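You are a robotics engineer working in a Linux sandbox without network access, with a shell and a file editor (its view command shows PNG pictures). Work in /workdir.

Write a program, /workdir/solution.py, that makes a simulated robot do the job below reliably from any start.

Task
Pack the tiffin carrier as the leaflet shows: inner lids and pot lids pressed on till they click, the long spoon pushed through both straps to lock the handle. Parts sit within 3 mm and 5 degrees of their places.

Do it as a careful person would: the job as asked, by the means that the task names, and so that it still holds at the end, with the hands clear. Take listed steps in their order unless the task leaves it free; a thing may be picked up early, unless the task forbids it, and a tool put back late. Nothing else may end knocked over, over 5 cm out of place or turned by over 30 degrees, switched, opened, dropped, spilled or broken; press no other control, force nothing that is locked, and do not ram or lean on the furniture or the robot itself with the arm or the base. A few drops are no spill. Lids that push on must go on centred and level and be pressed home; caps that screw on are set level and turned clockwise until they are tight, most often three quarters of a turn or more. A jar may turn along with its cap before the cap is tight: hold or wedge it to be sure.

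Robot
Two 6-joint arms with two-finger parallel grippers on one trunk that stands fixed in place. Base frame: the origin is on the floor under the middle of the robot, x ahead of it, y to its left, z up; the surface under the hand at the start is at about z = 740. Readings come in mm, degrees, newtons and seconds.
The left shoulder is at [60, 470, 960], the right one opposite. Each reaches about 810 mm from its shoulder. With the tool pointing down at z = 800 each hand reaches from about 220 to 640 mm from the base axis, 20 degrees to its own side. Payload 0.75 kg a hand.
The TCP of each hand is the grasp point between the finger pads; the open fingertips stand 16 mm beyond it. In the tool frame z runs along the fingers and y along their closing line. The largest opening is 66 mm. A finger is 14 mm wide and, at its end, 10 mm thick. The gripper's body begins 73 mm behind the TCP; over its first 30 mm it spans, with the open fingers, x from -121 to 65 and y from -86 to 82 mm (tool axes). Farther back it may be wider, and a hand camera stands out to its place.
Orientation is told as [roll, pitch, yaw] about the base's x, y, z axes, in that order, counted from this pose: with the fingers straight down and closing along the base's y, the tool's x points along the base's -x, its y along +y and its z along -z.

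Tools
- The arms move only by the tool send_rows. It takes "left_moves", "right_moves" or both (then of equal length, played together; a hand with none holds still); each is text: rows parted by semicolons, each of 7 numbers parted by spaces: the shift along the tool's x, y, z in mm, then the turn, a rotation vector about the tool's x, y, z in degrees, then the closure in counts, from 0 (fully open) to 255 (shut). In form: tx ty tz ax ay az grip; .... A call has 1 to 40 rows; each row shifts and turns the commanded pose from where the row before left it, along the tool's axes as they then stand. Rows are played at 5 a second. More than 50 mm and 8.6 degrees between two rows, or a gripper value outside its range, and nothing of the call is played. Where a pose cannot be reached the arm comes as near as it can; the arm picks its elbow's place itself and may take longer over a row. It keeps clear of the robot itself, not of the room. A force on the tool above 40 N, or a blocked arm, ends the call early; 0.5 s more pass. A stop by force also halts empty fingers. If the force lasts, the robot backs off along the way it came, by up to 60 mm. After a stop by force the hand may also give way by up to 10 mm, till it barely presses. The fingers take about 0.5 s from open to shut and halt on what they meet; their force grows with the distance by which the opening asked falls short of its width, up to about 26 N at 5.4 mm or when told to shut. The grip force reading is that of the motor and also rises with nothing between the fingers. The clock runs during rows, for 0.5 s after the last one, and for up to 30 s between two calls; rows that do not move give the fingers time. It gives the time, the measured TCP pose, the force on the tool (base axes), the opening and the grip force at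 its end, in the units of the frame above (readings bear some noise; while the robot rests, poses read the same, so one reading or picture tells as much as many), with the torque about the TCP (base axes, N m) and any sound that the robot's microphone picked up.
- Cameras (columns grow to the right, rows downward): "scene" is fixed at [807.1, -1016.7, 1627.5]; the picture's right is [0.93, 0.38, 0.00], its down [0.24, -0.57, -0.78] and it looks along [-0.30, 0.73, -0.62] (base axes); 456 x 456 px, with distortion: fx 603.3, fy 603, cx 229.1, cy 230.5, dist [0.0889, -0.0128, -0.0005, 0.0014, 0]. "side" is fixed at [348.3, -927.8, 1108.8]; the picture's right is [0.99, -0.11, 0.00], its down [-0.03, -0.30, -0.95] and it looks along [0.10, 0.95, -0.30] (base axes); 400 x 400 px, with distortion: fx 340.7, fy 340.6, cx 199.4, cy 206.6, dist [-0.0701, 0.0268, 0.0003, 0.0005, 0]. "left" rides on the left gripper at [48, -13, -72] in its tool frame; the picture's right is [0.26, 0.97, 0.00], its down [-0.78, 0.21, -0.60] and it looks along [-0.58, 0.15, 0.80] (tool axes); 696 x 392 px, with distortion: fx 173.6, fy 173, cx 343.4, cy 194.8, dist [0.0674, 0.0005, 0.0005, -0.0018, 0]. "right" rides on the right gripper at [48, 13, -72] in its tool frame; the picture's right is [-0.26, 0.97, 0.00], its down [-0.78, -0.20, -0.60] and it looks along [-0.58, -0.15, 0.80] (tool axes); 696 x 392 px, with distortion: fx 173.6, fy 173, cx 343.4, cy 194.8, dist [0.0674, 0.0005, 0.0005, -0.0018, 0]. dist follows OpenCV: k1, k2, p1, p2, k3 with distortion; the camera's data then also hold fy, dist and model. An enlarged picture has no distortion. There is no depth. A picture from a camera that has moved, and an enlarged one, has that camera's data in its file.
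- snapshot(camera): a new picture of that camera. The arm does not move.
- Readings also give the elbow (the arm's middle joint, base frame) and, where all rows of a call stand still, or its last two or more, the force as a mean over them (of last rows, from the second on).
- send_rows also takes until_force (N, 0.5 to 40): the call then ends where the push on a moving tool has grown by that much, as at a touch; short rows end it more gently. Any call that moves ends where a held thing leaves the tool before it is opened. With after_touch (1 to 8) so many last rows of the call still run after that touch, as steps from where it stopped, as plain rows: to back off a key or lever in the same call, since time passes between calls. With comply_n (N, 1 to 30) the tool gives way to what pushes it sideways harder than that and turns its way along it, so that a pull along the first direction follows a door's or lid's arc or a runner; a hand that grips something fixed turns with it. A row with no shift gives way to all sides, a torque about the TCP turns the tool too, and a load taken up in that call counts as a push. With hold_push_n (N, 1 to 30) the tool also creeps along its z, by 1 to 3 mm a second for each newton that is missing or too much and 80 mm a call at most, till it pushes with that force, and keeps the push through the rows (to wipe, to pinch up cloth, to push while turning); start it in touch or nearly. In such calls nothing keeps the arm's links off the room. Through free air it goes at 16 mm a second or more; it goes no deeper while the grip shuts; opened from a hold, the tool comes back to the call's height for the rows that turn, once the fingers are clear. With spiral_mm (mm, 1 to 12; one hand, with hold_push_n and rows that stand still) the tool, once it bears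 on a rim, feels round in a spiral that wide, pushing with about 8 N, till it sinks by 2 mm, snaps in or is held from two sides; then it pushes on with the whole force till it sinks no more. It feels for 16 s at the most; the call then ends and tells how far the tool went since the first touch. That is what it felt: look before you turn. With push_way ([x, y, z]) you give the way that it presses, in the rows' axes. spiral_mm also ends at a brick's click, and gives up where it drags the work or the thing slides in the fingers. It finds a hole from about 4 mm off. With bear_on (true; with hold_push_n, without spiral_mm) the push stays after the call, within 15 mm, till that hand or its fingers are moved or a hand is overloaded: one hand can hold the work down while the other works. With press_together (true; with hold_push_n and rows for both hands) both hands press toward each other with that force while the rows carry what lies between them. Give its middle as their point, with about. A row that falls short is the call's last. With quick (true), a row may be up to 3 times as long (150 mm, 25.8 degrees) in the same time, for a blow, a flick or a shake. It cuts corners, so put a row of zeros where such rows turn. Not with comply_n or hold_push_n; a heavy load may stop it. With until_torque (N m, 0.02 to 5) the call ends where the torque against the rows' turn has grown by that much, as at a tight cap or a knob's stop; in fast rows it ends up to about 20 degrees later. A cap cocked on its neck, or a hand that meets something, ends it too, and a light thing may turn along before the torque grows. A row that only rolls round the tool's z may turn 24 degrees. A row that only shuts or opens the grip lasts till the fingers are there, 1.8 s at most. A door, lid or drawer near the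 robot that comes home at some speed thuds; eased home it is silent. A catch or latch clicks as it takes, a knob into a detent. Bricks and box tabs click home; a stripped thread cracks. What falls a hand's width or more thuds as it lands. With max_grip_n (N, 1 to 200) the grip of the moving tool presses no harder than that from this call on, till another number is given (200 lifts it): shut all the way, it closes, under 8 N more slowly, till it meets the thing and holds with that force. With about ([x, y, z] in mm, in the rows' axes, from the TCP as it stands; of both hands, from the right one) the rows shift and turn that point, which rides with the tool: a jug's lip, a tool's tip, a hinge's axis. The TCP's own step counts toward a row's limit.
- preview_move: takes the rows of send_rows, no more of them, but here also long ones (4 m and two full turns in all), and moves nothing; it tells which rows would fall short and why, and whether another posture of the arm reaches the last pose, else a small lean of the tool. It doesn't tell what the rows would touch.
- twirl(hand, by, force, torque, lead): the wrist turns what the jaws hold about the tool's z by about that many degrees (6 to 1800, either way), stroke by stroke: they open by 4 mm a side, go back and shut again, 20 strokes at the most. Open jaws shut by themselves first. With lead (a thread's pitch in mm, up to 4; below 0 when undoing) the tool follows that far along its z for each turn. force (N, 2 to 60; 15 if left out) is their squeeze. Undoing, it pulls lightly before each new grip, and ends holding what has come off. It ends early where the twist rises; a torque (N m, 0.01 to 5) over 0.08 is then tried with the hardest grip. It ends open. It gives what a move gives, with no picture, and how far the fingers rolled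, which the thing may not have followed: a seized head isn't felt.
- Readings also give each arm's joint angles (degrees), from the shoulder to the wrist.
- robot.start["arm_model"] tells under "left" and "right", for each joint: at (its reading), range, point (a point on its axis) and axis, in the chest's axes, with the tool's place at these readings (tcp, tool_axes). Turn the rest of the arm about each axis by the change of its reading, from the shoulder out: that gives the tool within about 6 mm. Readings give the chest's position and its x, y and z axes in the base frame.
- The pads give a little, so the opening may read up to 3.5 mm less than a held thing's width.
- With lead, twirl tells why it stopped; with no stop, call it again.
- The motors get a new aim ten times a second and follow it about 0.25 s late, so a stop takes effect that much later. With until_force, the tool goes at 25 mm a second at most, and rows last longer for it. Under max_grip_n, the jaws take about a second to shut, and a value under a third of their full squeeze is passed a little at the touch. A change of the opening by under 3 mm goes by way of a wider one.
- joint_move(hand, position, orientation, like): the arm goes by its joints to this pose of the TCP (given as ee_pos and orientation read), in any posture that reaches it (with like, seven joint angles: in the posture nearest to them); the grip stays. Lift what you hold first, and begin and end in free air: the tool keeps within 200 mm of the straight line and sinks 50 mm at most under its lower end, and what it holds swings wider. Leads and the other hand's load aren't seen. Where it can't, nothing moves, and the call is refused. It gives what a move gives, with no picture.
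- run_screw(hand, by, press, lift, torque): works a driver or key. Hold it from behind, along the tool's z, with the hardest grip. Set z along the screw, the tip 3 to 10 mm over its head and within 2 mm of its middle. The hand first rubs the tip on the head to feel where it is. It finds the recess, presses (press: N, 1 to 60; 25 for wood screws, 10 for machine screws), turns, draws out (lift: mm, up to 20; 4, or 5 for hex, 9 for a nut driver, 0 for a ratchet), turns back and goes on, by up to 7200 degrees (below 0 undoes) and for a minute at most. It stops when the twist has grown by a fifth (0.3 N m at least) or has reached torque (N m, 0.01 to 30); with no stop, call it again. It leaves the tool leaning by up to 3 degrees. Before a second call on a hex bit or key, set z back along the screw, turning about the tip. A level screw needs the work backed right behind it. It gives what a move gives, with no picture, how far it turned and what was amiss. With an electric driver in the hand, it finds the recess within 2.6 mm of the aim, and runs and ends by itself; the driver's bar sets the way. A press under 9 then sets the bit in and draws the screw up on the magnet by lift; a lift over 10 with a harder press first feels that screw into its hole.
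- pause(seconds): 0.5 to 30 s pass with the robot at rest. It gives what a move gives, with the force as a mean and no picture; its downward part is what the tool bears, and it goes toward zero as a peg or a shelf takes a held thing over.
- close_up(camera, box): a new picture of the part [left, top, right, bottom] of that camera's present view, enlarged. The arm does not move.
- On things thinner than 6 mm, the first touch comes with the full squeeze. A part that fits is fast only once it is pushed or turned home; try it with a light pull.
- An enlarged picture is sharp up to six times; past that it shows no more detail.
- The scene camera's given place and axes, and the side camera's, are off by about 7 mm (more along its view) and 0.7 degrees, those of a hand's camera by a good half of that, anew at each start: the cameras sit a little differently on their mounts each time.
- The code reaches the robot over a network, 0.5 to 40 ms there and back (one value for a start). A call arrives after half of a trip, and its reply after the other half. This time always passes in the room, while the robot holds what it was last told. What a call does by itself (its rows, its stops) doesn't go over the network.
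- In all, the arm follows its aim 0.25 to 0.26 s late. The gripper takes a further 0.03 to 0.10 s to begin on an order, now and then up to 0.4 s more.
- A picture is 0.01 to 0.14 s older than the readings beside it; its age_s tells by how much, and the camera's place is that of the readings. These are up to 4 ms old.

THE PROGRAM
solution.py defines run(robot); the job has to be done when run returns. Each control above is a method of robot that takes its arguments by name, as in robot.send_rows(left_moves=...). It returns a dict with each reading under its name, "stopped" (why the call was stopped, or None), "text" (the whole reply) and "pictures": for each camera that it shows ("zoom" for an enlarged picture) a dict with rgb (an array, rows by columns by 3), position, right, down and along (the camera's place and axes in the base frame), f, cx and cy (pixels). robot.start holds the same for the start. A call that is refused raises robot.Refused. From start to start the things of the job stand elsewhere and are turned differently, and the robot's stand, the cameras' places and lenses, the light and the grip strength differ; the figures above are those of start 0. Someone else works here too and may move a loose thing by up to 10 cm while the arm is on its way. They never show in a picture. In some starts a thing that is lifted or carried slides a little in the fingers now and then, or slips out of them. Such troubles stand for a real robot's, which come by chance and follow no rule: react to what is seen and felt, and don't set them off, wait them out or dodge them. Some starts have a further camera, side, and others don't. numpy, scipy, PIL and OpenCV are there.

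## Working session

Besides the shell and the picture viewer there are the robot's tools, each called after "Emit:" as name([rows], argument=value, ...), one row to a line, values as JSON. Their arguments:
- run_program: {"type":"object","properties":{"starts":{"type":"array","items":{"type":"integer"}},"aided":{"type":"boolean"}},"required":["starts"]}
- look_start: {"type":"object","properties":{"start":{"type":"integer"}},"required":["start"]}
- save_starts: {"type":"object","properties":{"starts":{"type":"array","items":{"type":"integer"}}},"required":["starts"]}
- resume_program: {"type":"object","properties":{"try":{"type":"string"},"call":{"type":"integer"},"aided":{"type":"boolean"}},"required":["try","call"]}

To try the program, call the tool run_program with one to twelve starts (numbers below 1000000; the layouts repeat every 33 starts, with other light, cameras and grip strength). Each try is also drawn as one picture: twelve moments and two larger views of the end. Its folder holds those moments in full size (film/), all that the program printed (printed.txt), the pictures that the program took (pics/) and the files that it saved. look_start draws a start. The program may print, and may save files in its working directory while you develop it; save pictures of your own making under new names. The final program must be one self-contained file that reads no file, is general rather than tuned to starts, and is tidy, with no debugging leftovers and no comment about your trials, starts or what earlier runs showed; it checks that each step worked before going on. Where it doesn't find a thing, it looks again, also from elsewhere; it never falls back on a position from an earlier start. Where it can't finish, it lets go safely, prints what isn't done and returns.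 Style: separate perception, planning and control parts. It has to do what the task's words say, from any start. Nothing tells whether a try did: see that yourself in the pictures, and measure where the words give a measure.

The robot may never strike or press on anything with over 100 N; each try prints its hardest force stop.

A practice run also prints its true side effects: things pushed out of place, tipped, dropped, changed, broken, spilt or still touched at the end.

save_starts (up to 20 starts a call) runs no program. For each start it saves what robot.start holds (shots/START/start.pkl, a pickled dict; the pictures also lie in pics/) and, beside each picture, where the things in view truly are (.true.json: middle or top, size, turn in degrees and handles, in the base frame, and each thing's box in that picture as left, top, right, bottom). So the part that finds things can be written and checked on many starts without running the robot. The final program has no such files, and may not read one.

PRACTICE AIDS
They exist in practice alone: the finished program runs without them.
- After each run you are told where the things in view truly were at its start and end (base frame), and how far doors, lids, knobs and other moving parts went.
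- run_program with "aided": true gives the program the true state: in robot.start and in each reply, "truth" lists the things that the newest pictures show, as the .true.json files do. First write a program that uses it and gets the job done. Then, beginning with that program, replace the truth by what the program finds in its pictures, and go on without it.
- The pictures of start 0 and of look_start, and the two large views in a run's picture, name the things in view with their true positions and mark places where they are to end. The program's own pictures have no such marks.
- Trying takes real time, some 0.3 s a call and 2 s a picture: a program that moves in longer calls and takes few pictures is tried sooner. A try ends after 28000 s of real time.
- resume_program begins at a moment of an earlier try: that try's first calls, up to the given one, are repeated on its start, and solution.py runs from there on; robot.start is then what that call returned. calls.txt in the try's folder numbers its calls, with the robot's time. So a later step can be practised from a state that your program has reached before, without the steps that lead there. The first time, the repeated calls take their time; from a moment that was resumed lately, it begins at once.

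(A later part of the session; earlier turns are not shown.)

```bash
cd /workdir; tail -c +29001 src/g_job.py; cat src/b_things.py
```

```text
# ======================================================================================
# The things: sizes, bodies and grasps
# ======================================================================================
# A round thing has its origin under its middle. The frame's, the handle's and the spoon's x
# runs along the line through the two straps, towards the spoon's bowl.

BOARD_TOP, TABLE_TOP = 750.0, 740.0
BOARD_HALF = np.array([430.0, 175.0])
STRAP_AT, STRAP_HALF, STRAP_TOP, STRAP_HOLE = 61.5, 9.0, 250.0, 236.0
FRAME_FLOOR, TIER_PITCH, TIER_HEIGHT, TIER_FLOOR, TIER_LEDGE = 4.0, 49.0, 54.0, 4.0, 31.0
POT_AT, POT_HEIGHT, POT_PLUG = 26.7, 25.0, 3.0
LID_HEIGHT = 28.0
HANDLE_GRIP = 46.5
SPOON_TIP, SPOON_BOWL, SPOON_DEPTH, SPOON_HOME = -100.0, 78.0, 6.0, 22.0
SPOON_ON_REST = shift(17, 0, 19)


def lathe(profile, spacing=7.0):
    """Points on the surface that a profile of (radius, z) sweeps about z."""
    points = []
    for a, b in zip(np.array(profile[:-1], float), np.array(profile[1:], float)):
        for f in np.linspace(0, 1, int(norm(b - a) / (1.6 * spacing)) + 2):
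            r, z = a + f * (b - a)
            points.append(ring(r, z, int(2 * np.pi * r / spacing) + 4))
    return np.unique(np.concatenate(points).round(2), axis=0)


def span(a, b, spacing=6.0):
    return np.linspace(a, b, int(abs(b - a) / spacing) + 2)


def rings(*levels, count=20):
    """Points on circles of (radius, z)."""
    return np.concatenate([ring(r, z, count) for r, z in levels])


def rod(*levels):
    """Points on circles of (radius, x) about the x axis."""
    return rings(*levels, count=16)[:, [2, 0, 1]]


# An edge is a row of 10: a point, the normals of the two faces that meet there, and how it looks
# (a bead is a rolled rim, which shows as a bright line).
ANY, BEAD, DARK, GREEN, BLUE = range(5)


def outline(corners, look=ANY, spacing=3.5):
    """The edges of a convex body; those that make its silhouette are chosen when it is seen."""
    hull, rows = ConvexHull(corners), []
    normals = hull.equations[:, :3]
    for face, k in itertools.product(range(len(normals)), range(3)):
        other = hull.neighbors[face, k]
        if other > face and normals[face] @ normals[other] < 0.9999:
            a, b = hull.points[np.delete(hull.simplices[face], k)]
            count = max(1, round(norm(b - a) / spacing))
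            rows += [np.r_[a + (i + 0.5) / count * (b - a), normals[face], normals[other], look] for i in range(count)]
    return np.array(rows)


def wire(a, b, radius):
    """The edges along a round wire between two points."""
    way = unit(np.subtract(b, a))
    circle = ring(radius, 0, 12) @ np.linalg.svd(way[None])[2][[1, 2, 0]]
    edges = outline(np.r_[a + circle, b + circle], spacing=4)
    return edges[np.abs(edges[:, 3:9].reshape(-1, 2, 3) @ way).max(1) < 0.1]


def crease(points, outwards, look=ANY):
    """A level edge that shows from every side, given its points and the way across it at each."""
    return np.c_[points, 0.01 * unit(outwards) + UP, 0.01 * unit(outwards) - UP, np.full(len(points), look)]


def rim(radius, z, count, look=ANY):
    return crease(ring(radius, z, count), ring(1, 0, count), look)


@dataclass(eq=False)
class Grasp:
    """The tool's pose in the thing's axes, and the openings before, in (from and to) and after the hold.

    One that `seats` nothing is a last resort to bring the thing to a free spot; for it, the joints may pass their usual bounds.
    """
    pose: np.ndarray
    open_to: float
    widths: tuple
    free_at: float
    cost: float = 0.0
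    seats: bool = True


def fingertips_at(place, tilt, heading=0.0, lean=0.0):
    """The tool pose whose fingertips' lowest corner is level with the place."""
    return shift(*place) @ shift(z=6 * abs(np.sin(tilt))) @ tool(heading, tilt, lean) @ shift(z=-FINGERTIP)


TILTS = rad([-30, -15, 0, 8, 15, 22, 30, 40, 50, 58])


def tilt_cost(tilt):
    """Far tilted, the hand's camera sees a round thing edge on."""
    return 2.5 * tilt**2 - 3.0 * min(tilt, 0) + 60 * max(tilt - rad(32), 0)**2


def rim_grasps(radius, top, depth, open_to, free_at, tilts=TILTS, skew=0.0):
    """Pinches of a wall, reaching so deep below its top. A skew one reaches farther, and swings the thing round as it shuts."""
    return [Grasp(fingertips_at((radius, 0, top - depth), tilt, way * (np.pi / 2 + skew))
                  @ shift(*0.4 * depth * np.tan(tilt) * np.array([-np.cos(tilt), 0, np.sin(tilt)])),
                  open_to, (0.8, 6.5), free_at, 2 * tilt_cost(tilt)) for tilt in tilts for way in (1, -1)]


def middle_grasps(z, width, open_to, free_at, reach=5.0):
    """Grasps across a round thing's axis, which crosses the pads `reach` behind their tips."""
    return [Grasp(shift(x=reach * np.sin(tilt)) @ fingertips_at((0, 0, z), tilt), open_to, (width - 5, width + 3.5),
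                  free_at, tilt_cost(tilt)) for tilt in TILTS]


def bar_grasps(place, widths, open_to, free_at, leans):
    """Grasps across a part that runs along x."""
    return [Grasp(shift(*place) @ tool(np.pi, tilt, lean) @ shift(z=-6), open_to, widths, free_at, tilt_cost(tilt))
            for tilt in TILTS[2:-1] for lean in rad(leans)]


@dataclass(eq=False)
class Shape:
    """`turns` is the number of turns about z under which it looks the same; if all (0), so many `samples` are tried.

    What `rolls` on a round shaft along x serves as well on its side or its back.
    """
    cloud: np.ndarray
    hulls: list
    edges: np.ndarray
    height: float
    radius: float
    grasps: list = field(default_factory=list)
    turns: int = 0
    samples: int = 36
    rolls: bool = False

    def symmetries(self):
        axis, count = ("x", 4) if self.rolls else ("z", self.turns or self.samples)
        return turn(axis, np.arange(count) * 2 * np.pi / count)

    def turned_like(self, seat, T):
        """A seat, turned by the symmetry that brings it nearest to a pose."""
        return min(seat @ self.symmetries(), key=lambda turned: separation(turned, T)[1])

    def lean(self, T):
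        """The angle by which a pose turns its main axis."""
        k = 0 if self.rolls else 2
        return np.arccos(np.clip(T[k, k], -1, 1))

    def leeway(self, sideways, height, lean, yaw):
        """How far off its pose may be, in mm and degrees."""
        return np.array([sideways, sideways, height, max(lean, 8 * self.rolls), lean, yaw * (self.turns > 0)])


def tier_shape():
    edges = np.r_[rim(57.3, 53, 96, BEAD), outline(rings((54, 0), (58, 5), (58.4, 53), (57.6, 54.1), count=72), spacing=5)]
    far = [replace(grasp, cost=12 + skew / 4, seats=False) for skew in (20, 38)
           for grasp in rim_grasps(57.0, TIER_HEIGHT, 11, 44, 22, rad([54]), rad(skew))]
    return Shape(lathe([(54, 0), (58, 5), (58, 54)]), [Hull(rings((54, 0), (58.5, 5), (58.5, 54)), hollow=True)],
                 edges, TIER_HEIGHT, 58.5, rim_grasps(57.0, TIER_HEIGHT, 14, 22, 14) + far)


def pot_shape():
    edges = np.r_[rim(23.35, 24.1, 64, BEAD), outline(rings((21.7, 2), (24.3, 24), (23.6, 25.1), count=48))]
    return Shape(lathe([(22.2, 0), (24.5, 25)], 5), [Hull(rings((22.2, 0), (24.5, 25)), hollow=True)],
                 edges, POT_HEIGHT, 24.5, rim_grasps(23.0, POT_HEIGHT, 11, 16, 9), samples=72)


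def lid_shape(radius, low, high, dome_top, knob, top, look):
    """A lid whose rim spans the heights from low to high, with a knob on its dome."""
    cloud = lathe([(radius, 0), (radius, high), (knob, dome_top), (knob, top), (0, top)])
    hulls = [Hull(rings((radius, low), (radius, high), (knob, dome_top))), Hull(rings((knob, dome_top), (knob, top)))]
    edges = outline(rings((radius, low), (radius, high), count=64), look, 6)
    return Shape(cloud, hulls, edges, top, radius, middle_grasps(dome_top + 2.5, 2 * knob, 2 * knob + 20, 2 * knob + 10))


def carrier_lid_shape():
    lid = lid_shape(58, 4, 7, 13.5, 14, LID_HEIGHT, ANY)
    knob = outline(rings((14, 13.5), (14, 26), (12.4, 27.6), count=32), DARK, 2.5)
    return replace(lid, edges=np.r_[lid.edges, rim(58, 7, 64), knob[knob[:, 2] > 14]], samples=90)


def frame_shape():
    sides = [x + np.array([-1.5, 1.5]) for x in (-STRAP_AT, STRAP_AT)]
    straps = [np.r_[box(xs, [-9, 9], [0, STRAP_TOP - 5.5]), box(xs, [-5, 5], [STRAP_TOP])] for xs in sides]
    cloud = np.concatenate([box(xs, [-9, 0, 9], span(7, STRAP_TOP)) for xs in sides] + [lathe([(61, 3), (58, 7)])])
    bore = rod((4.65, 0))
    holes = [np.c_[bore + [x, 0, STRAP_HOLE], np.tile([face, 0, 0], (len(bore), 1)), -unit(bore), np.full(len(bore), ANY)]
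             for xs in sides for x, face in zip(xs, (-1, 1))]
    foot = outline(rings((60.4, 1.8), (60.6, 4), count=64), spacing=6)
    edges = np.concatenate([outline(strap, spacing=6) for strap in straps] + holes + [foot])
    return Shape(cloud, [Hull(strap) for strap in straps], edges, STRAP_TOP, 63, turns=2)


def handle_shape():
    plate = box([-71, 71], [-16, 16], [0, 3])
    grip = rod((6.4, -31), (7.9, -29.5), (7.9, 29.5), (6.4, 31)) + [0, 0, HANDLE_GRIP]
    cloud = np.concatenate([box(span(-71, 71), [-16, 0, 16], [3]), box([-46, 46], [-13, 13], span(3, 36)),
                            box(span(-38, 38), [-7, 7], [40, 53])])
    slots = [crease(box([x + side * 2.7], span(-9, 9, 2), [3]), np.array([[side, 0, 0]] * 11))
             for x in (-STRAP_AT, STRAP_AT) for side in (-1, 1)]
    bends = box([-1, 1], [-1, 1], [1])[:, None] * [(45.5, 11.8, 7), (44, 10.2, 34.2), (31, 3.5, 44.2)]
    legs = [wire(a, b, 1.9) for leg in bends for a, b in zip(leg[:-1], leg[1:])]
    edges = np.concatenate([outline(plate), outline(grip, DARK, 2.5), *slots, *legs])
    return Shape(cloud, [Hull(plate), Hull(grip)], edges, 54, 73,
                 bar_grasps((12, 0, HANDLE_GRIP), (11, 19.5), 40, 28, [-30, -15, 0, 15, 30]), turns=2)


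def spoon_shape():
    shaft = rod((1, SPOON_TIP), (3, SPOON_TIP + 7), (3, 56))
    bowl = np.r_[ring(1, 0, 32) * [22, 15, 0] + [SPOON_BOWL, 0, 0], [[SPOON_BOWL, 0, -SPOON_DEPTH]]]
    cloud = np.concatenate([box(span(SPOON_TIP, 56), [-3, 3], [3]), bowl])
    by_shaft = [replace(grasp, cost=grasp.cost + 8 + abs(x - 20) / 10, seats=False) for x in (40, 20, -5)
                for grasp in bar_grasps((x, 0, 5), (1.5, 8), 20, 16, [0])[:5:2]]
    return Shape(cloud, [Hull(shaft), Hull(bowl)], np.r_[outline(shaft), outline(bowl)], 0, 100,
                 bar_grasps((SPOON_BOWL, 0, 0), (1.5, 33.5), 50, 42, [0]) + by_shaft, turns=1, rolls=True)


def rest_shape():
    base = box([-66, 66], [-17, 17], [0, 4])
    cloud = np.concatenate([box(span(-66, 66), [-17, 0, 17], [4]), box([-64, -56, 56, 64], span(-15, 15), [20])])
    return Shape(cloud, [Hull(base)], outline(base), 20, 68, turns=2)


def board_shape():
    slab = box(*(np.outer(BOARD_HALF, [-1, 1])), [TABLE_TOP - BOARD_TOP, 0])
    return Shape(slab, [], outline(slab, BLUE, 12), 0, 0, turns=2)


SHAPES = {
    "frame": frame_shape(), "tier": tier_shape(), "pot": pot_shape(), "handle": handle_shape(),
    "inner lid": lid_shape(53.5, 0, 2, 2, 8, 17, ANY), "pot lid": lid_shape(24.5, POT_PLUG, 6, 6, 7, 20, GREEN),
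    "carrier lid": carrier_lid_shape(), "spoon": spoon_shape(), "rest": rest_shape(), "board": board_shape(),
}


@dataclass(eq=False)
class Thing:
    name: str
    kind: str
    pose: np.ndarray
    packed: bool = False
    closed: bool = False

    @property
    def shape(self):
        return SHAPES[self.kind]

    @property
    def place(self):
        return self.pose[:3, 3]

    def cloud(self):
        return apply(self.pose, self.shape.cloud)


def called(things, name):
    return next((thing for thing in things if thing.name == name), None)


@dataclass
class Step:
    """One step of the leaflet: a thing, its seat in the frame's axes, and the tier or frame that it goes `into`.

    A lid that clicks names the thing that it `closes`. What strays by more than the `slack` is set in again.
    """
    name: str
    kind: str
    seat: np.ndarray
    into: str
    closes: str = None
    slack: float = 1.6


def leaflet():
    """The steps in their order. One that comes twice is checked again: after a lid was pressed on, or from a better place."""
    rice, dal, rasam, empty, lid = FRAME_FLOOR + TIER_PITCH * np.arange(5)
    pots = empty + TIER_FLOOR
    pot_lids = pots + POT_HEIGHT - POT_PLUG
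    dal_tier = Step("dal tier", "tier", shift(z=dal), "rice tier")
    rasam_tier = Step("rasam tier", "tier", shift(z=rasam), "dal tier")
    cashew_lid = Step("cashew pot's lid", "pot lid", shift(POT_AT, 0, pot_lids), "empty tier", "cashew pot", 1.2)
    spoon = Step("spoon", "spoon", shift(SPOON_HOME, 0, STRAP_HOLE), "frame", slack=1.2)
    return [
        Step("rice tier", "tier", shift(z=rice), "frame"),
        dal_tier,
        Step("dal tier's inner lid", "inner lid", shift(z=dal + TIER_LEDGE), "dal tier", "dal tier"),
        dal_tier,
        rasam_tier,
        Step("rasam tier's inner lid", "inner lid", shift(z=rasam + TIER_LEDGE), "rasam tier", "rasam tier"),
        rasam_tier,
        Step("empty tier", "tier", shift(z=empty), "rasam tier"),
        Step("cashew pot", "pot", shift(POT_AT, 0, pots), "empty tier"),
        Step("spice pot", "pot", shift(-POT_AT, 0, pots), "empty tier"),
        cashew_lid,
        Step("spice pot's lid", "pot lid", shift(-POT_AT, 0, pot_lids), "empty tier", "spice pot", 1.2),
        cashew_lid,
        Step("carrier lid", "carrier lid", shift(z=lid), "empty tier"),
        Step("handle", "handle", shift(z=lid + LID_HEIGHT), "frame", slack=4.5),
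        spoon,
        spoon,
    ]


@lru_cache(maxsize=None)
def finger_hulls(opening):
    """The two fingers, in the tool's axes."""
    levels = [(FINGERTIP, 6, 0, 3), (0, 11, 0, 10), (-30, 22, 3, 21), (-50, 30, 5, 27), (-73, 26, 5, 28)]
    corners = np.concatenate([box([-w, w], [opening / 2 + a, opening / 2 + b], [z]) for z, w, a, b in levels])
    return [Hull(corners), Hull(corners * [1, -1, 1])]


@lru_cache(maxsize=None)
def jaws_hull(opening):
    """The two fingers with the gap between them."""
    return Hull(np.concatenate([finger.corners for finger in finger_hulls(opening)]))


def finger_edges(opening):
    """The two straight edges of each fingertip that stand against the background in the hand's camera."""
    back, rows = span(2, 18, 2), []
    for x, y, dx, dy, out in ((5.05, 0.5, 0.157, 0.595, (1, 0.3, 0)), (-5.0, -0.2, -0.46, 0.138, (0, -1, 0))):
        across = unit(np.cross([dx, dy, -1], out))
        outward = unit(np.cross(across, [dx, dy, -1]))
        points = np.c_[x + dx * back, opening / 2 + y + dy * back, FINGERTIP - back]
        rows.append(np.c_[points, np.tile(np.r_[0.01 * outward + across, 0.01 * outward - across, DARK], (len(back), 1))])
    one = np.concatenate(rows)
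    return np.r_[one, one * [1, -1, 1, 1, -1, 1, 1, -1, 1, 1]]


@lru_cache(maxsize=None)
def body_hulls(side):
    """The gripper's rail, motor and two cameras, in the tool's axes."""
    camera_y = 13 if side == "right" else -13
    return [Hull(box([-36, 30], [-79, 79], [-100, -73])), Hull(box([-40, 24], [-30, 30], [-200, -100])),
            Hull(box([-120, -38], [-27, 27], [-146, -97])),
            Hull(box([20, 66], [camera_y - 15, camera_y + 15], [-98, -70]))]
```

```bash
cd /workdir; cat src/d_finding.py
```

```text
# ======================================================================================
# Perception: finding the board and the things on it
# ======================================================================================

class Chart:
    """Views laid onto a level plane and merged, on a grid of x (rows) and y (columns)."""
    CELL = 2.0

    def __init__(self, views, low=(170, -640), high=(810, 640)):
        self.views, self.low = views, np.array(low, float)
        self.size = ((np.array(high) - low) / self.CELL).astype(int)
        self.grid = self.low + self.CELL * np.stack(np.indices(self.size), -1)

    def merge(self, z, measure):
        """The mean over the views of a measure of their colours, and how well each cell is seen."""
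        total, weights = 0, 0
        plane = np.dstack([self.grid, np.full(self.size, z)]).astype(np.float32)
        for view in self.views:
            camera = view.camera()
            points = cv2.transform(plane, inv(camera)[:3])
            pixels = view.pixels(points).astype(np.float32)
            free = cv2.erode(cv2.remap(view.free(), pixels, None, cv2.INTER_NEAREST) * (points[..., 2] > 15), np.ones((5, 5)))
            weight = free * (np.float32(camera[2, 3] - z) / np.sqrt(np.einsum("ijk,ijk->ij", points, points)))**3
            total, weights = total + weight * measure(view.colours(pixels)), weights + weight
        return total / (weights + 0.05), weights

    def edges(self, z):
        """Edges as complex numbers whose angle is twice that of their normal."""
        def doubled(lab):
            gx, gy = (cv2.Scharr(lab, cv2.CV_32F, *d) / 16 for d in ((0, 1), (1, 0)))
            square = ((gx + 1j * gy)**2).sum(2)
            return square / (np.abs(square) + 40)
        merged = self.merge(z, doubled)[0]
        return sum(k * cv2.GaussianBlur(part, (0, 0), 0.7) for k, part in ((1, merged.real), (1j, merged.imag)))

    def correlator(self, field):
        """A function that sums the field over weighted offsets, from every cell."""
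        padded = [fft.next_fast_len(n + 110) for n in self.size]
        spectrum = fft.fft2(field.astype(np.complex64), padded)

        def correlate(offsets, weights):
            kernel = np.zeros(padded, np.complex64)
            np.add.at(kernel, tuple((offsets / self.CELL).round().astype(int).T), weights)
            return fft.ifft2(spectrum * fft.fft2(kernel).conj()).real[:self.size[0], :self.size[1]]
        return correlate


def guess_board(views):
    """The pose of the board's top, roughly: the oblong that is blue inside and not around."""
    chart = Chart(views)
    blue, _ = chart.merge(BOARD_TOP, lambda lab: np.tanh(-(lab[..., 2] + 4) / 4))
    correlate, offsets = chart.correlator(blue), box(np.arange(-450, 451, 4), np.arange(-195, 196, 4), [0])[:, :2]
    beyond = (np.abs(offsets) - BOARD_HALF).max(1)
    best = []
    for yaw in rad(np.arange(-110, -69, 2.5)):
        score = correlate(offsets @ turn("z", -yaw)[:2, :2], np.select([beyond < -40, beyond < 0], [0.3, 1], -1))
        best.append((score.max(), yaw, chart.grid.reshape(-1, 2)[score.argmax()]))
    _, yaw, middle = max(best, key=lambda found: found[0])
    return shift(*middle, BOARD_TOP) @ turn("z", yaw)


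def single(shape, start, spread, parent=None):
    return Target([(shape, np.eye(4))], start, spread, shape.height * UP / 2, parent)


def calibrate(views):
    """Fits the arms' models to the fingers and the board; returns the board."""
    models = list({view.model.side: view.model for view in views}.values())
    fit(views, [Fingers()], unknowns=models, widths=(25, 12, 5, 2.5), search=False)
    board = single(SHAPES["board"], guess_board(views), [30, 30, 0, 0, 0, 2])
    fit(views, [board, Fingers()], unknowns=[board, *models], widths=(35, 20, 10, 5, 2.5, 1.5), search=False)
    return board


def best_views(views, target, count):
    """The views that show most of a target, most finely."""
    def worth(view):
        points = target.edges(view, [])[:, :3]
        steepness = -unit(points) @ view.camera()[2, :3]
        return (view.f / norm(points, axis=1) * steepness**2).sum()
    return sorted(views, key=worth)[::-1][:count]


def beyond_board(board, place):
    """How far a place lies beyond the board's nearest edge, and the way outwards."""
    local = apply(inv(board), [place[0], place[1], BOARD_TOP])[:2]
    beyond = np.abs(local) - BOARD_HALF
    k = beyond.argmax()
    return beyond[k], board[:3, k] * np.sign(local[k])


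def resting_poses(shape, board, place, yaw, level):
    """How a thing whose outline at that level is at a place may lie: on the board, its edge or the table."""
    beyond, out = beyond_board(board, place)
    flat = shift(*place, BOARD_TOP) @ turn("z", yaw)
    foot = shape.cloud[shape.cloud[:, 2] <= 4]
    reach = (foot @ flat[:3, :3].T @ out).max()
    poses = [flat] * int(beyond < 8) + [shift(z=TABLE_TOP - BOARD_TOP) @ flat] * int(beyond > reach - 8)
    if -6 < beyond < reach + 8:
        tilt = np.arctan2(BOARD_TOP - TABLE_TOP, reach + max(beyond - 0.3 * level, 0))
        tilted = at(twist(np.r_[0, 0, 0, tilt * np.cross([0, 0, 1], out)]) @ flat, flat[:3, 3])
        poses.append(shift(*-level * np.sin(tilt) * out) @ shift(z=reach * np.sin(tilt) + TABLE_TOP - BOARD_TOP) @ tilted)
    return poses


def surface(views, target, points, others=()):
    """The median colour (Lab) of some points of a target, and how grainy it is there."""
    samples = []
    for view in views:
        seen = apply(target.in_camera(view), points)
        bodies = [body for other in others for body in other.bodies(view)]
        pixels = view.pixels(seen[view.shows(seen, bodies)])[None]
        if pixels.shape[1] > len(points) / 2:
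            beside = [view.colours(pixels + step)[0, :, 0] for step in ([2, 0], [-2, 0], [0, 2], [0, -2])]
            colours = view.colours(pixels)[0]
            samples.append(np.median(np.c_[colours, np.abs(colours[:, 0] - np.mean(beside, 0))], axis=0))
    return np.median(samples, axis=0) if samples else np.zeros(4)


@dataclass
class Sought:
    """How many of a kind there are, the level of their outline, and where their colour is taken."""
    count: int
    level: float
    spots: list
    fits: callable = lambda *colours: True


SOUGHT = {
    "tier": Sought(4, 53, [rings((8, 38), (16, 38), (24, 38))]),
    "carrier lid": Sought(1, 5, [rings((7, LID_HEIGHT)), rings((38, 10))], lambda knob, dome: knob[0] < 0.7 * dome[0]),
    "inner lid": Sought(2, 1, [rings((4, 17)), rings((25, 2), (40, 2))],
                        lambda knob, disc: knob[0] > 0.7 * disc[0] > 35 and norm(disc[1:3]) < 25),
    "frame": Sought(1, 2, []),
    "pot lid": Sought(2, 5, [rings((14, 6))], lambda disc: disc[1] < -12),
    "pot": Sought(2, 24, [rings((5, 17), (10, 17))], lambda filling: filling[2] > 8 and filling[1] > -12),
    "rest": Sought(1, 4, [box(span(-40, 40), [-12, 12], [4])], lambda wood: wood[1] > 3),
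    "spoon": Sought(1, 0, [rings((6, -3)) + [SPOON_BOWL, 0, 0]], lambda bowl: bowl[0] > 40),
    "handle": Sought(1, 2, [box(span(-25, 25), [0], [HANDLE_GRIP]), box([-55, 55], span(-12, 12), [3])],
                     lambda grip, plate: grip[0] < min(50, 0.8 * plate[0])),
}
SPOON_LIFTS = SPOON_ON_REST[2, 3], SPOON_DEPTH - 2
# In the frame's axes: the spoon left in the near hole, lying level or hanging from it, and rolled any way.
SPOON_IN_HOLE = np.array([shift(STRAP_AT, 0, STRAP_HOLE) @ turn("y", rad(droop)) @ shift(x=out) @ turn("x", rad(roll))
                          for droop, out in [(0, -40), (0, -20), *itertools.product((18, 33), range(-10, 91, 25))]
                          for roll in (0, 55, -55)])
# How far over its seat a thing lies that has come down on the carrier beside it.
ASIDE = {"tier": 5, "carrier lid": 5, "inner lid": TIER_HEIGHT - TIER_LEDGE, "pot": 0, "pot lid": POT_PLUG - POT_HEIGHT}


@dataclass
class Sighting:
    pose: np.ndarray
    agreement: float
    colours: list


class Finder:
    """Looks for things in a set of views."""

    def __init__(self, views, board, low=(200, -640), high=(830, 640)):
        self.views, self.board, self.chart = views, board, Chart(views, low, high)
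        self.on_edges = lru_cache(maxsize=None)(lambda z: self.chart.correlator(self.chart.edges(z)))

    def outline_peaks(self, shape, level, z, taken, count, near=None):
        """The places and yaws at which a shape's outline best lies on the chart's edges, anywhere or `near` a place."""
        rows = silhouette(shape.edges, shift(z=-1e4))
        rows = rows[np.abs(rows[:, 2] + 1e4 - level) < 7]
        points, normals = rows[:, :2], unit(rows[:, 4:2:-1] * [1, -1])
        round_one = np.ptp(norm(points, axis=1)) < 3
        yaws = [0.0] if round_one else np.arange(0, 2 * np.pi / shape.turns, 5 / shape.radius)
        scores = np.array([self.on_edges(z)(points @ R.T, (normals @ R.T @ [1, 1j])**2 / len(points))
                           for R in turn("z", yaws)[:, :2, :2]])
        score, peaks = scores.max(0), []
        if near is not None:
            score[norm(self.chart.grid - near, axis=2) > 60] = 0
        for thing in taken:
            score[norm(self.chart.grid - thing.place[:2], axis=2) < 0.8 * thing.shape.cloud[:, 1].max()] = 0
        for _ in range(count):
            cell = np.unravel_index(score.argmax(), score.shape)
            peaks.append((score[cell], self.chart.grid[cell], yaws[scores[(slice(None), *cell)].argmax()]))
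            score[norm(self.chart.grid - self.chart.grid[cell], axis=2) < 20] = 0
        return peaks

    def examine(self, kind, start, leeway, others):
        """Fits a thing near a pose; its sighting finds no agreement unless it has the right colours."""
        target, sought = single(SHAPES[kind], start, leeway), SOUGHT[kind]
        views = best_views(self.views, target, 6)
        fit(views, [target], others)
        colours = [surface(views, target, spot, others) for spot in sought.spots]
        return Sighting(target.pose(), target.agreement * (target.seen > 40 and sought.fits(*colours)), colours)

    def find(self, kind, count, known):
        """Sightings of up to so many things of a kind beside the known ones, the surest first."""
        shape, level = SHAPES[kind], SOUGHT[kind].level
        taken = [thing for thing in known if (kind, thing.kind) != ("spoon", "rest")]
        others = [single(thing.shape, thing.pose, np.zeros(6)) for thing in known]
        peaks, tried, sightings = [], [], []
        for lift in SPOON_LIFTS if kind == "spoon" else (0, -7):
            peaks += [(*peak, max(lift, 0)) for peak in self.outline_peaks(shape, level, BOARD_TOP + level + lift, taken, count + 6)]
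        for score, place, yaw, lift in sorted(peaks, key=lambda peak: -peak[0]):
            if any(norm(place - other) < 10 for other in tried) or beyond_board(self.board, place)[0] > 125:
                continue
            if score < 0.12 or sum(s.agreement > 0.8 for s in sightings) >= count:
                break
            tried.append(place)
            spins = np.arange(6) * np.pi / 6 if kind == "frame" else [0]
            lean = 1 if beyond_board(self.board, place)[0] < -8 else 4
            leeway = shape.leeway(3, lean, lean, 10 if kind == "frame" else 3)
            sightings.append(max((self.examine(kind, shift(z=lift) @ T @ turn("z", spin), leeway, others) for spin in spins
                                  for T in resting_poses(shape, self.board, place, yaw, level)), key=lambda s: s.agreement))
        found = []
        for sighting in sorted(sightings, key=lambda s: -s.agreement):
            if sighting.agreement > 0.55 and all(norm((sighting.pose - s.pose)[:2, 3]) > 1.5 * shape.radius for s in found):
                found.append(sighting)
        return found[:count]


FILLINGS = {
    "tier": [("rasam tier", lambda c: c[1] - 0.3 * c[2]), ("dal tier", lambda c: c[2]),
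             ("rice tier", lambda c: c[3]), ("empty tier", lambda c: 0)],
    "pot": [("cashew pot", lambda c: c[0] - 1.5 * c[1] + 3 * c[3]), ("spice pot", lambda c: 0)],
}


def named(kind, sightings, known):
    """Things of the sightings; tiers and pots are told apart by what they hold: red, yellow, grainy or pale."""
    left, things = list(sightings), []
    for name, likeness in FILLINGS.get(kind, ()):
        if all(thing.name != name for thing in known):
            things.append(Thing(name, kind, left.pop(np.argmax([likeness(s.colours[0]) for s in left])).pose))
    return things + [Thing(kind, kind, sighting.pose) for sighting in left]


def follow(views, parts, start, spread, others, pivot, guesses=()):
    """The target of some parts, fitted near a start; if they don't show there, it looks farther off and at other guesses."""
    def attempt(begin, scale):
        target = Target(parts, begin, scale * np.array(spread, float), pivot)
        fit(views, [target], others)
        return target

    near = attempt(start, 1)
    if near.found or near.seen < 20:
        return near
    far = max((attempt(begin, 1) for begin in (attempt(start, 2.5).pose(), *guesses)), key=lambda target: target.support)
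    return far if far.found and far.agreement > near.agreement + 0.12 and far.support > 1.25 * near.support else near


def gone_along(befores, afters, points, way):
    """How far some points have gone along a way between two sets of pictures from cameras at rest."""
    distances = np.arange(0, 15, 0.5)
    points, unlike = (points[:, None] + box(*[[-1, 1]] * 3)).reshape(-1, 3), np.zeros(len(distances))
    for pair in zip(befores, afters):
        shown = points[np.all([view.shows(apply(inv(view.camera()), points)) for view in pair], axis=0)]
        if len(shown):
            then, now = (view.colours(view.pixels(apply(inv(view.camera()), shown + np.outer(d, way)[:, None])))[..., 0]
                         for view, d in zip(pair, ([0], distances)))
            unlike += np.minimum(np.abs(now - then), 20).sum(1)
    return distances[unlike.argmin()]


class Table:
    """What is known of the board and the things. The carrier is the frame with all that is packed."""

    def __init__(self, board):
        self.board, self.things = board, []

    @property
    def frame(self):
        return called(self.things, "frame")

    def blockers(self, *apart):
        return [single(thing.shape, thing.pose, np.zeros(6)) for thing in self.things if thing not in apart]

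    def take_stock(self, views, step):
        """Finds the carrier and all that is loose anew; the thing of the step at hand may be either.

        Returns the kinds of which some were not found.
        """
        finder, missing = Finder(views, self.board), []
        fast = any(thing.closed for thing in self.things if thing.name == step.closes)
        self.things = [thing for thing in self.things if thing.packed and (fast or thing.name != step.name)]
        if self.things:
            loose = self.find_on_carrier(finder, step)
            if not self.see_carrier(views, *loose).found:
                self.things = [thing for thing in self.things if thing not in loose]
                missing += [] if self.search_carrier(finder) else ["frame"]
                self.find_on_carrier(finder, step)
        for kind, sought in SOUGHT.items():
            count = sought.count - sum(thing.kind == kind for thing in self.things)
            sightings = finder.find(kind, count, self.things) if count else []
            if len(sightings) < count:
                missing.append(kind)
            if len(sightings) == count or kind not in FILLINGS:
                self.things += named(kind, sightings, self.things)
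        if "frame" not in missing and not self.frame.packed:
            flip = self.frame.pose[:3, 0] @ (SHOULDER["right"] - self.frame.place) < 0
            self.frame.pose, self.frame.packed = upright(self.frame.pose) @ turn("z", np.pi * flip), True
        return missing

    def find_on_carrier(self, finder, step):
        """Looks for a step's thing on its seat, askew in it or beside it; returns it in a list if it is there."""
        if called(self.things, step.name):
            return []
        seat, leeway = self.frame.pose @ step.seat, SHAPES[step.kind].leeway(4, 3, 3, 3)
        if step.kind == "handle":
            starts = [seat, shift(z=STRAP_TOP - step.seat[2, 3]) @ seat]
        elif step.kind == "spoon":
            starts, leeway[0] = self.frame.pose @ SPOON_IN_HOLE, 8
        else:
            level, lying = SOUGHT[step.kind].level, seat[2, 3] + ASIDE[step.kind]
            peaks = finder.outline_peaks(SHAPES[step.kind], level, lying + level, [], 2, near=seat[:2, 3])
            starts = [seat, *(shift(z=4) @ seat @ twist([0, 0, 0, *rad(5) * way]) for way in ring(1, 0, 4)),
                      *(shift(*place, lying) for _, place, _ in peaks)]
        best = max((finder.examine(step.kind, start, leeway, self.blockers()) for start in starts),
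                   key=lambda sighting: sighting.agreement)
        found = [Thing(step.name, step.kind, best.pose, packed=True)] if best.agreement > 0.6 else []
        self.things += found
        return found

    def refine(self, views):
        """Fits the arms' models again, together with all the things."""
        models = list({view.model.side: view.model for view in views}.values())
        targets = [single(thing.shape, thing.pose, [2, 2, 0.5, 0.5, 0.5, 1]) for thing in self.things]
        board = single(SHAPES["board"], self.board, [3, 3, 0, 0, 0, 0.5])
        fit(views, [*targets, board, Fingers()], unknowns=[*targets, board, *models], widths=(2.5, 1.5), search=False)
        self.board = board.pose()
        for thing, target in zip(self.things, targets):
            thing.pose = target.pose()

    def move_carrier(self, T):
        change = T @ inv(self.frame.pose)
        for thing in self.things:
            if thing.packed:
                thing.pose = change @ thing.pose

    def carrier(self, *apart):
        """The packed things by which the carrier is seen; the inner lids lie too deep for that."""
        return [thing for thing in self.things if thing.packed and thing.kind != "inner lid" and thing not in apart]

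    def carrier_parts(self, *apart):
        return [(thing.shape, inv(self.frame.pose) @ thing.pose) for thing in self.carrier(*apart)]

    def carrier_top(self):
        return UP * max(thing.place[2] - self.frame.place[2] + thing.shape.height * (thing is not self.frame)
                        for thing in self.things if thing.packed)

    def around_carrier(self, *apart):
        return self.blockers(*self.carrier(*apart))

    def see_carrier(self, views, *apart):
        """Brings the carrier's pose up to date, as this hand sees it, without the help of the things `apart`."""
        top = self.carrier_top()
        start = at(upright(self.frame.pose), [*apply(self.frame.pose, top)[:2], BOARD_TOP])
        target = follow(views, self.carrier_parts(*apart), start, [3, 3, 2, 0.3, 0.3, 1.5], self.around_carrier(*apart), top)
        if target.found:
            self.move_carrier(target.pose())
        return target

    def search_carrier(self, finder):
        """Looks for the carrier all over the board, by its topmost rim."""
        parts = self.carrier_parts()
        shape, part = max((p for p in parts if p[0] in (SHAPES["frame"], SHAPES["tier"])), key=lambda p: p[1][2, 3])
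        level = SOUGHT["tier" if shape is SHAPES["tier"] else "frame"].level
        for _, place, _ in finder.outline_peaks(shape, level, BOARD_TOP + part[2, 3] + level, [], 4):
            targets = [Target(parts, shift(*place, BOARD_TOP) @ turn("z", yaw_of(self.frame.pose) + swing), [3, 3, 1, 0.3, 0.3, 6])
                       for swing in rad([0, 15, -15, 30, -30])]
            views = best_views(finder.views, targets[0], 5)
            for target in targets:
                fit(views, [target])
            best = max(targets, key=lambda target: target.agreement)
            if best.found:
                self.move_carrier(best.pose())
                return True
        return False

    def see(self, views, thing, spread, pivot=None, watches=(), guesses=()):
        """Brings a thing's pose up to date, given how far off it may be; returns its target.

        With watches, the thing is at the carrier, and that is fitted along with it.
        """
        views, pivot = [*views, *watches], thing.shape.height * UP / 2 if pivot is None else pivot
        target = follow(views, [(thing.shape, np.eye(4))], thing.pose, spread, self.blockers(thing), pivot, guesses)
        if watches and not target.absent:
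            self.fit_parts(views, thing, [target, *(watch.model for watch in watches)], search=False)
        if target.found:
            thing.pose = target.pose()
        return target

    def locate(self, watch):
        """The true pose of a far camera that has the whole table in view."""
        parts = [(SHAPES["board"], self.board), *((thing.shape, thing.pose) for thing in self.things)]
        fit([watch], [Target(parts, np.eye(4), np.zeros(6))], unknowns=[watch.model])
        return watch.camera()

    def fit_parts(self, views, apart, along=(), search=True):
        """Fits the frame and the stray of each packed thing from it, `along` with other targets and cameras' models.

        The tiers centre one another, so their strays are drawn towards none.
        """
        def stray(thing):
            T = inv(self.frame.pose) @ thing.pose
            return shift(*-0.25 * (thing.kind == "tier") * T[:2, 3]) @ T

        frame = Target([(self.frame.shape, np.eye(4))], self.frame.pose, [1.5, 1.5, 1, 0.2, 0.2, 3], self.carrier_top())
        parts = {thing: single(thing.shape, stray(thing), thing.shape.leeway(1, 0, thing.kind == "handle", 1), frame)
                 for thing in self.carrier(self.frame, apart)}
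        unknowns = [frame, *parts.values(), *along]
        targets = [unknown for unknown in unknowns if isinstance(unknown, Target)]
        fit(views, targets, self.blockers(self.frame, *parts, *[apart] * bool(along)), unknowns, (2.5, 1.5), search)
        for thing, target in {self.frame: frame, **parts}.items():
            thing.pose = target.pose()

    def lines_up(self, watch, apart):
        """Fits a far camera to the carrier, and the carrier's parts to its picture; tells whether the carrier showed in its place."""
        carrier = Target(self.carrier_parts(apart), self.frame.pose, np.zeros(6))
        expected = apply(carrier.in_camera(watch), self.carrier_top())
        fit([watch], [carrier], self.around_carrier(apart), [watch.model], (3, 1.5))
        off = norm(np.cross(apply(carrier.in_camera(watch), self.carrier_top()), unit(expected)))
        if carrier.seen > 150 and carrier.agreement > 0.5 and off < 11:
            self.fit_parts([watch], apart)
            return True
        return False

    def gone(self, view, near, reach):
        """The loose things near a place that are well in a view but do not show."""
        gone = []
        for thing in self.things:
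            if not thing.packed and norm((thing.place - near)[:2]) < reach + thing.shape.radius:
                target = single(thing.shape, thing.pose, [2.5, 2.5, 1.5, 1, 1, 1])
                fit([view], [target], self.blockers(thing))
                if target.seen > 0.6 * len(silhouette(thing.shape.edges, target.in_camera(view))) and target.agreement < 0.35:
                    gone.append(thing)
        return gone
```

```bash
cd /workdir; grep -rl "out of reach" runs/*/*.txt 2>/dev/null | head; ls runs | tail -30; cat dev/logger.py | head -70; cat /tmp/t10.py /tmp/t11.py /tmp/t8.py
```

```text
runs/034_start113/printed.txt
030_start58
030_start59
030_start61
030_start62
030_start65
031_start66
031_start68
031_start70
031_start71
031_start73
031_start75
031_start76
031_start78
031_start82
031_start88
031_start93
031_start97
033_start103
033_start110
033_start113
033_start120
033_start125
033_start130
033_start133
033_start141
033_start5
033_start68
033_start9
033_start97
034_start113


# ---------------- development log ----------------
import pickle,time,traceback
np.set_printoptions(linewidth=220,suppress=True,precision=1)
LOG=open('log.txt','w'); EV=[]; G={'truth':{},'n':0,'pics':0}
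def say(*a):
    print('[%d %.0f]'%(G['n'],G['job'].link.readings['t']),*a,file=LOG,flush=True)
def f1(v): return '('+' '.join('%.1f'%x for x in np.ravel(v))+')'
def tru(thing,near=None):
    c=[t for t in G.get('now') or [] if NAME.get(t['name'],t['name']) in (thing.name,thing.kind)]
    if not c: return None
    ref=thing.place if near is None else near
    t=min(c,key=lambda t:norm(np.array(t['centre'])-ref)); p=np.array(t['centre'],float)
    if thing.kind=='frame': p[2]=750
    elif thing.kind!='spoon': p[2]-=thing.shape.height/2
    return p,t
def mid(thing,T=None):
    T=thing.pose if T is None else T
    if thing.kind=='frame': return T[:3,3]
    return T[:3,3] if thing.kind=='spoon' else apply(T,[0,0,thing.shape.height/2])-[0,0,thing.shape.height/2]
def wrapm(cls,name,before=None,after=None):
    old=getattr(cls,name)
    def new(self,*a,**k):
        if before: before(self,*a,**k)
        r=old(self,*a,**k)
        if after:
            try: after(self,r,*a,**k)
            except Exception: say('logger',traceback.format_exc()[-300:])
        return r
    setattr(cls,name,new)
class Spy:
    def __init__(s,robot): s.robot=robot; s.start=robot.start; s.Refused=robot.Refused
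    def send_rows(s,**k): return s.robot.send_rows(**k)
    def close_up(s,camera,box):
        r=s.robot.close_up(camera=camera,box=box); G['n']+=1; G['pics']+=1; p=r['pictures']['zoom']; p['index']=G['pics']
        G['now']=(G.get('now') or [])*G.get('fresh',0)+(r.get('truth') or []); G['fresh']=1
        EV.append(('pic',G['n'],dict({k:v for k,v in p.items() if k!='rgb'},cam=camera,truth=r.get('truth'))))
        return r
def _play(self,r,side,rows):
    G['n']+=1; G['fresh']=0
    if r or self.readings.get('heard'): say('   !!',r,self.readings.get('heard'))
wrapm(Link,'play',after=_play)
def _vinit(self,r,picture,*a,**k): self.index=picture['index']
wrapm(View,'read',after=_vinit)
NM={id(v):k for k,v in SHAPES.items()}
def _winit(w,r,picture,camera,views,doubt=1): w.idle=[vrec(v) for v in views[1:]]
wrapm(Watch,'__init__',after=_winit)
def vrec(v): return dict(index=v.index,camera=v.camera(),idle=v.idle) if isinstance(v,Watch) else dict(index=v.index,opening=v.opening,error=v.model.error.copy(),told=v.model.told_mount)
def state(t): return [(x.name,x.kind,x.pose.copy(),x.packed,x.closed) for x in t.things]
def tag(t): return '%s%d/%d'%('' if t.found else 'FAIL',t.seen,100*t.agreement)
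_follow=follow
def follow(views,parts,start,spread,others,pivot,guesses=()):
    t=_follow(views,parts,start,spread,others,pivot,guesses); T=t.pose() if t.found else None
    EV.append(('follow',G['n'],dict(views=[vrec(v) for v in views],parts=[(NM[id(s)],p) for s,p in parts],start=start,spread=spread,pivot=pivot,out=T,others=[([(NM[id(s)],p) for s,p in o.parts],o.pose()) for o in others],step=G['job'].steps[0].name)))
    G.setdefault('fits',[]).append(tag(t)); return t
def _watch(j,r,view,thing): G['watches']=[vrec(w) for w in r]
wrapm(Job,'watch',after=_watch)
def _sight0(j,views,thing,all_round=False): G.pop('watches',None); G['pend']=dict(views=[vrec(v) for v in views],before=state(j.table),board=j.table.board,thing=j.table.things.index(thing),step=j.step.name)
def _sight(j,r,views,thing,all_round=False):
    if 'watches' in G and len(views)==2: G['pend']['views']+=G['watches']
    else: G.pop('pend')
wrapm(Job,'sight_carrier',before=_sight0,after=_sight)
def _see(t,r,views,thing,spread,pivot=None,watches=(),guesses=()):
    e=G.pop('pend',None)
    if e: e.update(spread=spread,pivot=pivot,after=state(t)); EV.append(('round',G['n'],e)); G['fits'].append('='+tag(r)); G['seen']=thing.pose.copy()
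wrapm(Table,'see',after=_see)
_gone=gone_along
def gone_along(*a):
    r=_gone(*a); say('     carrier went',r); return r
exec(open('/workdir/dev/rep.py').read())
for s in ('033_start97','033_start141','033_start68','033_start133','033_start120','033_start110','030_start61'):
    r=Run(s); e=[e for n,e in r.round if e['step']=='handle'][-1]; t=table_of(e,'after'); step=leaflet()[-1]; th=called(t.things,'spoon')
    P=Planner(t.things,t.board,th); on=to_seat(P,step,t.things); picks=P.picks(th.pose)
    print(s,th.pose[2,:3].round(2))
    print('   ',[(round(deg(np.arcsin(-g.pose[0,2]))),round(picks['right',g].ratings.max()),round(on('right',g).ratings.max()),round(best_plan({('right',g):picks['right',g]},on).rating)) for g in th.shape.grasps if g.seats])
exec(open('/workdir/dev/rep.py').read())
r=Run('033_start133'); n,e=r.stock[1]; t=table_of(e); views=r.views(e['views']); print(n,len(views))
known=[x for x in t.things if x.kind!='spoon']; F=Finder(views,t.board)
for lift in SPOON_LIFTS: print([(round(s,2),p,round(deg(y))) for s,p,y in F.outline_peaks(SHAPES['spoon'],0,750+lift,[x for x in known if x.kind!='rest'],7)])
others=[single(x.shape,x.pose,np.zeros(6)) for x in known]
for roll in (0,180):
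    s=F.examine('spoon',shift(519,43,754)@turn('z',rad(-122))@turn('x',rad(roll)),SHAPES['spoon'].leeway(3,1,1,3),others); print(s.agreement,s.colours,s.pose[:3,3])
tg=single(SHAPES['spoon'],shift(519,43,754)@turn('z',rad(-122)),np.zeros(6)); vs=best_views(views,tg,6)
sheet([draw(v,shown([v],tg,others)) for v in vs],3,scale=.8)
exec(open('/workdir/dev/rep.py').read())
r=Run('031_start76'); t=table_of(r.stock[-1][1]); step=leaflet()[-1]; th=called(t.things,'spoon'); print(th.pose)
t0=time.time(); tr=transfer_for(step,th,t.things,t.board,[]); p=tr.plan
print(p.side,round(p.rating,1),tr.spot is not None and tr.spot[:3,3],p.side and (round(p.grasp.cost),deg(inverse(p.side,p.pick)),p.pick_way[0],p.pick,p.place),'%.0fs'%(time.time()-t0))
if tr.spot is not None:
    th.pose=tr.spot; tr=transfer_for(step,th,t.things,t.board,[]); print(tr.plan.side,tr.plan.rating,tr.spot)
t=table_of(r.stock[-1][1]); th=called(t.things,'spoon'); P=Planner(t.things,t.board,th)
for (s,g),o in P.picks(th.pose).items(): print(s,round(g.cost,1),g.seats,o.ratings)
```

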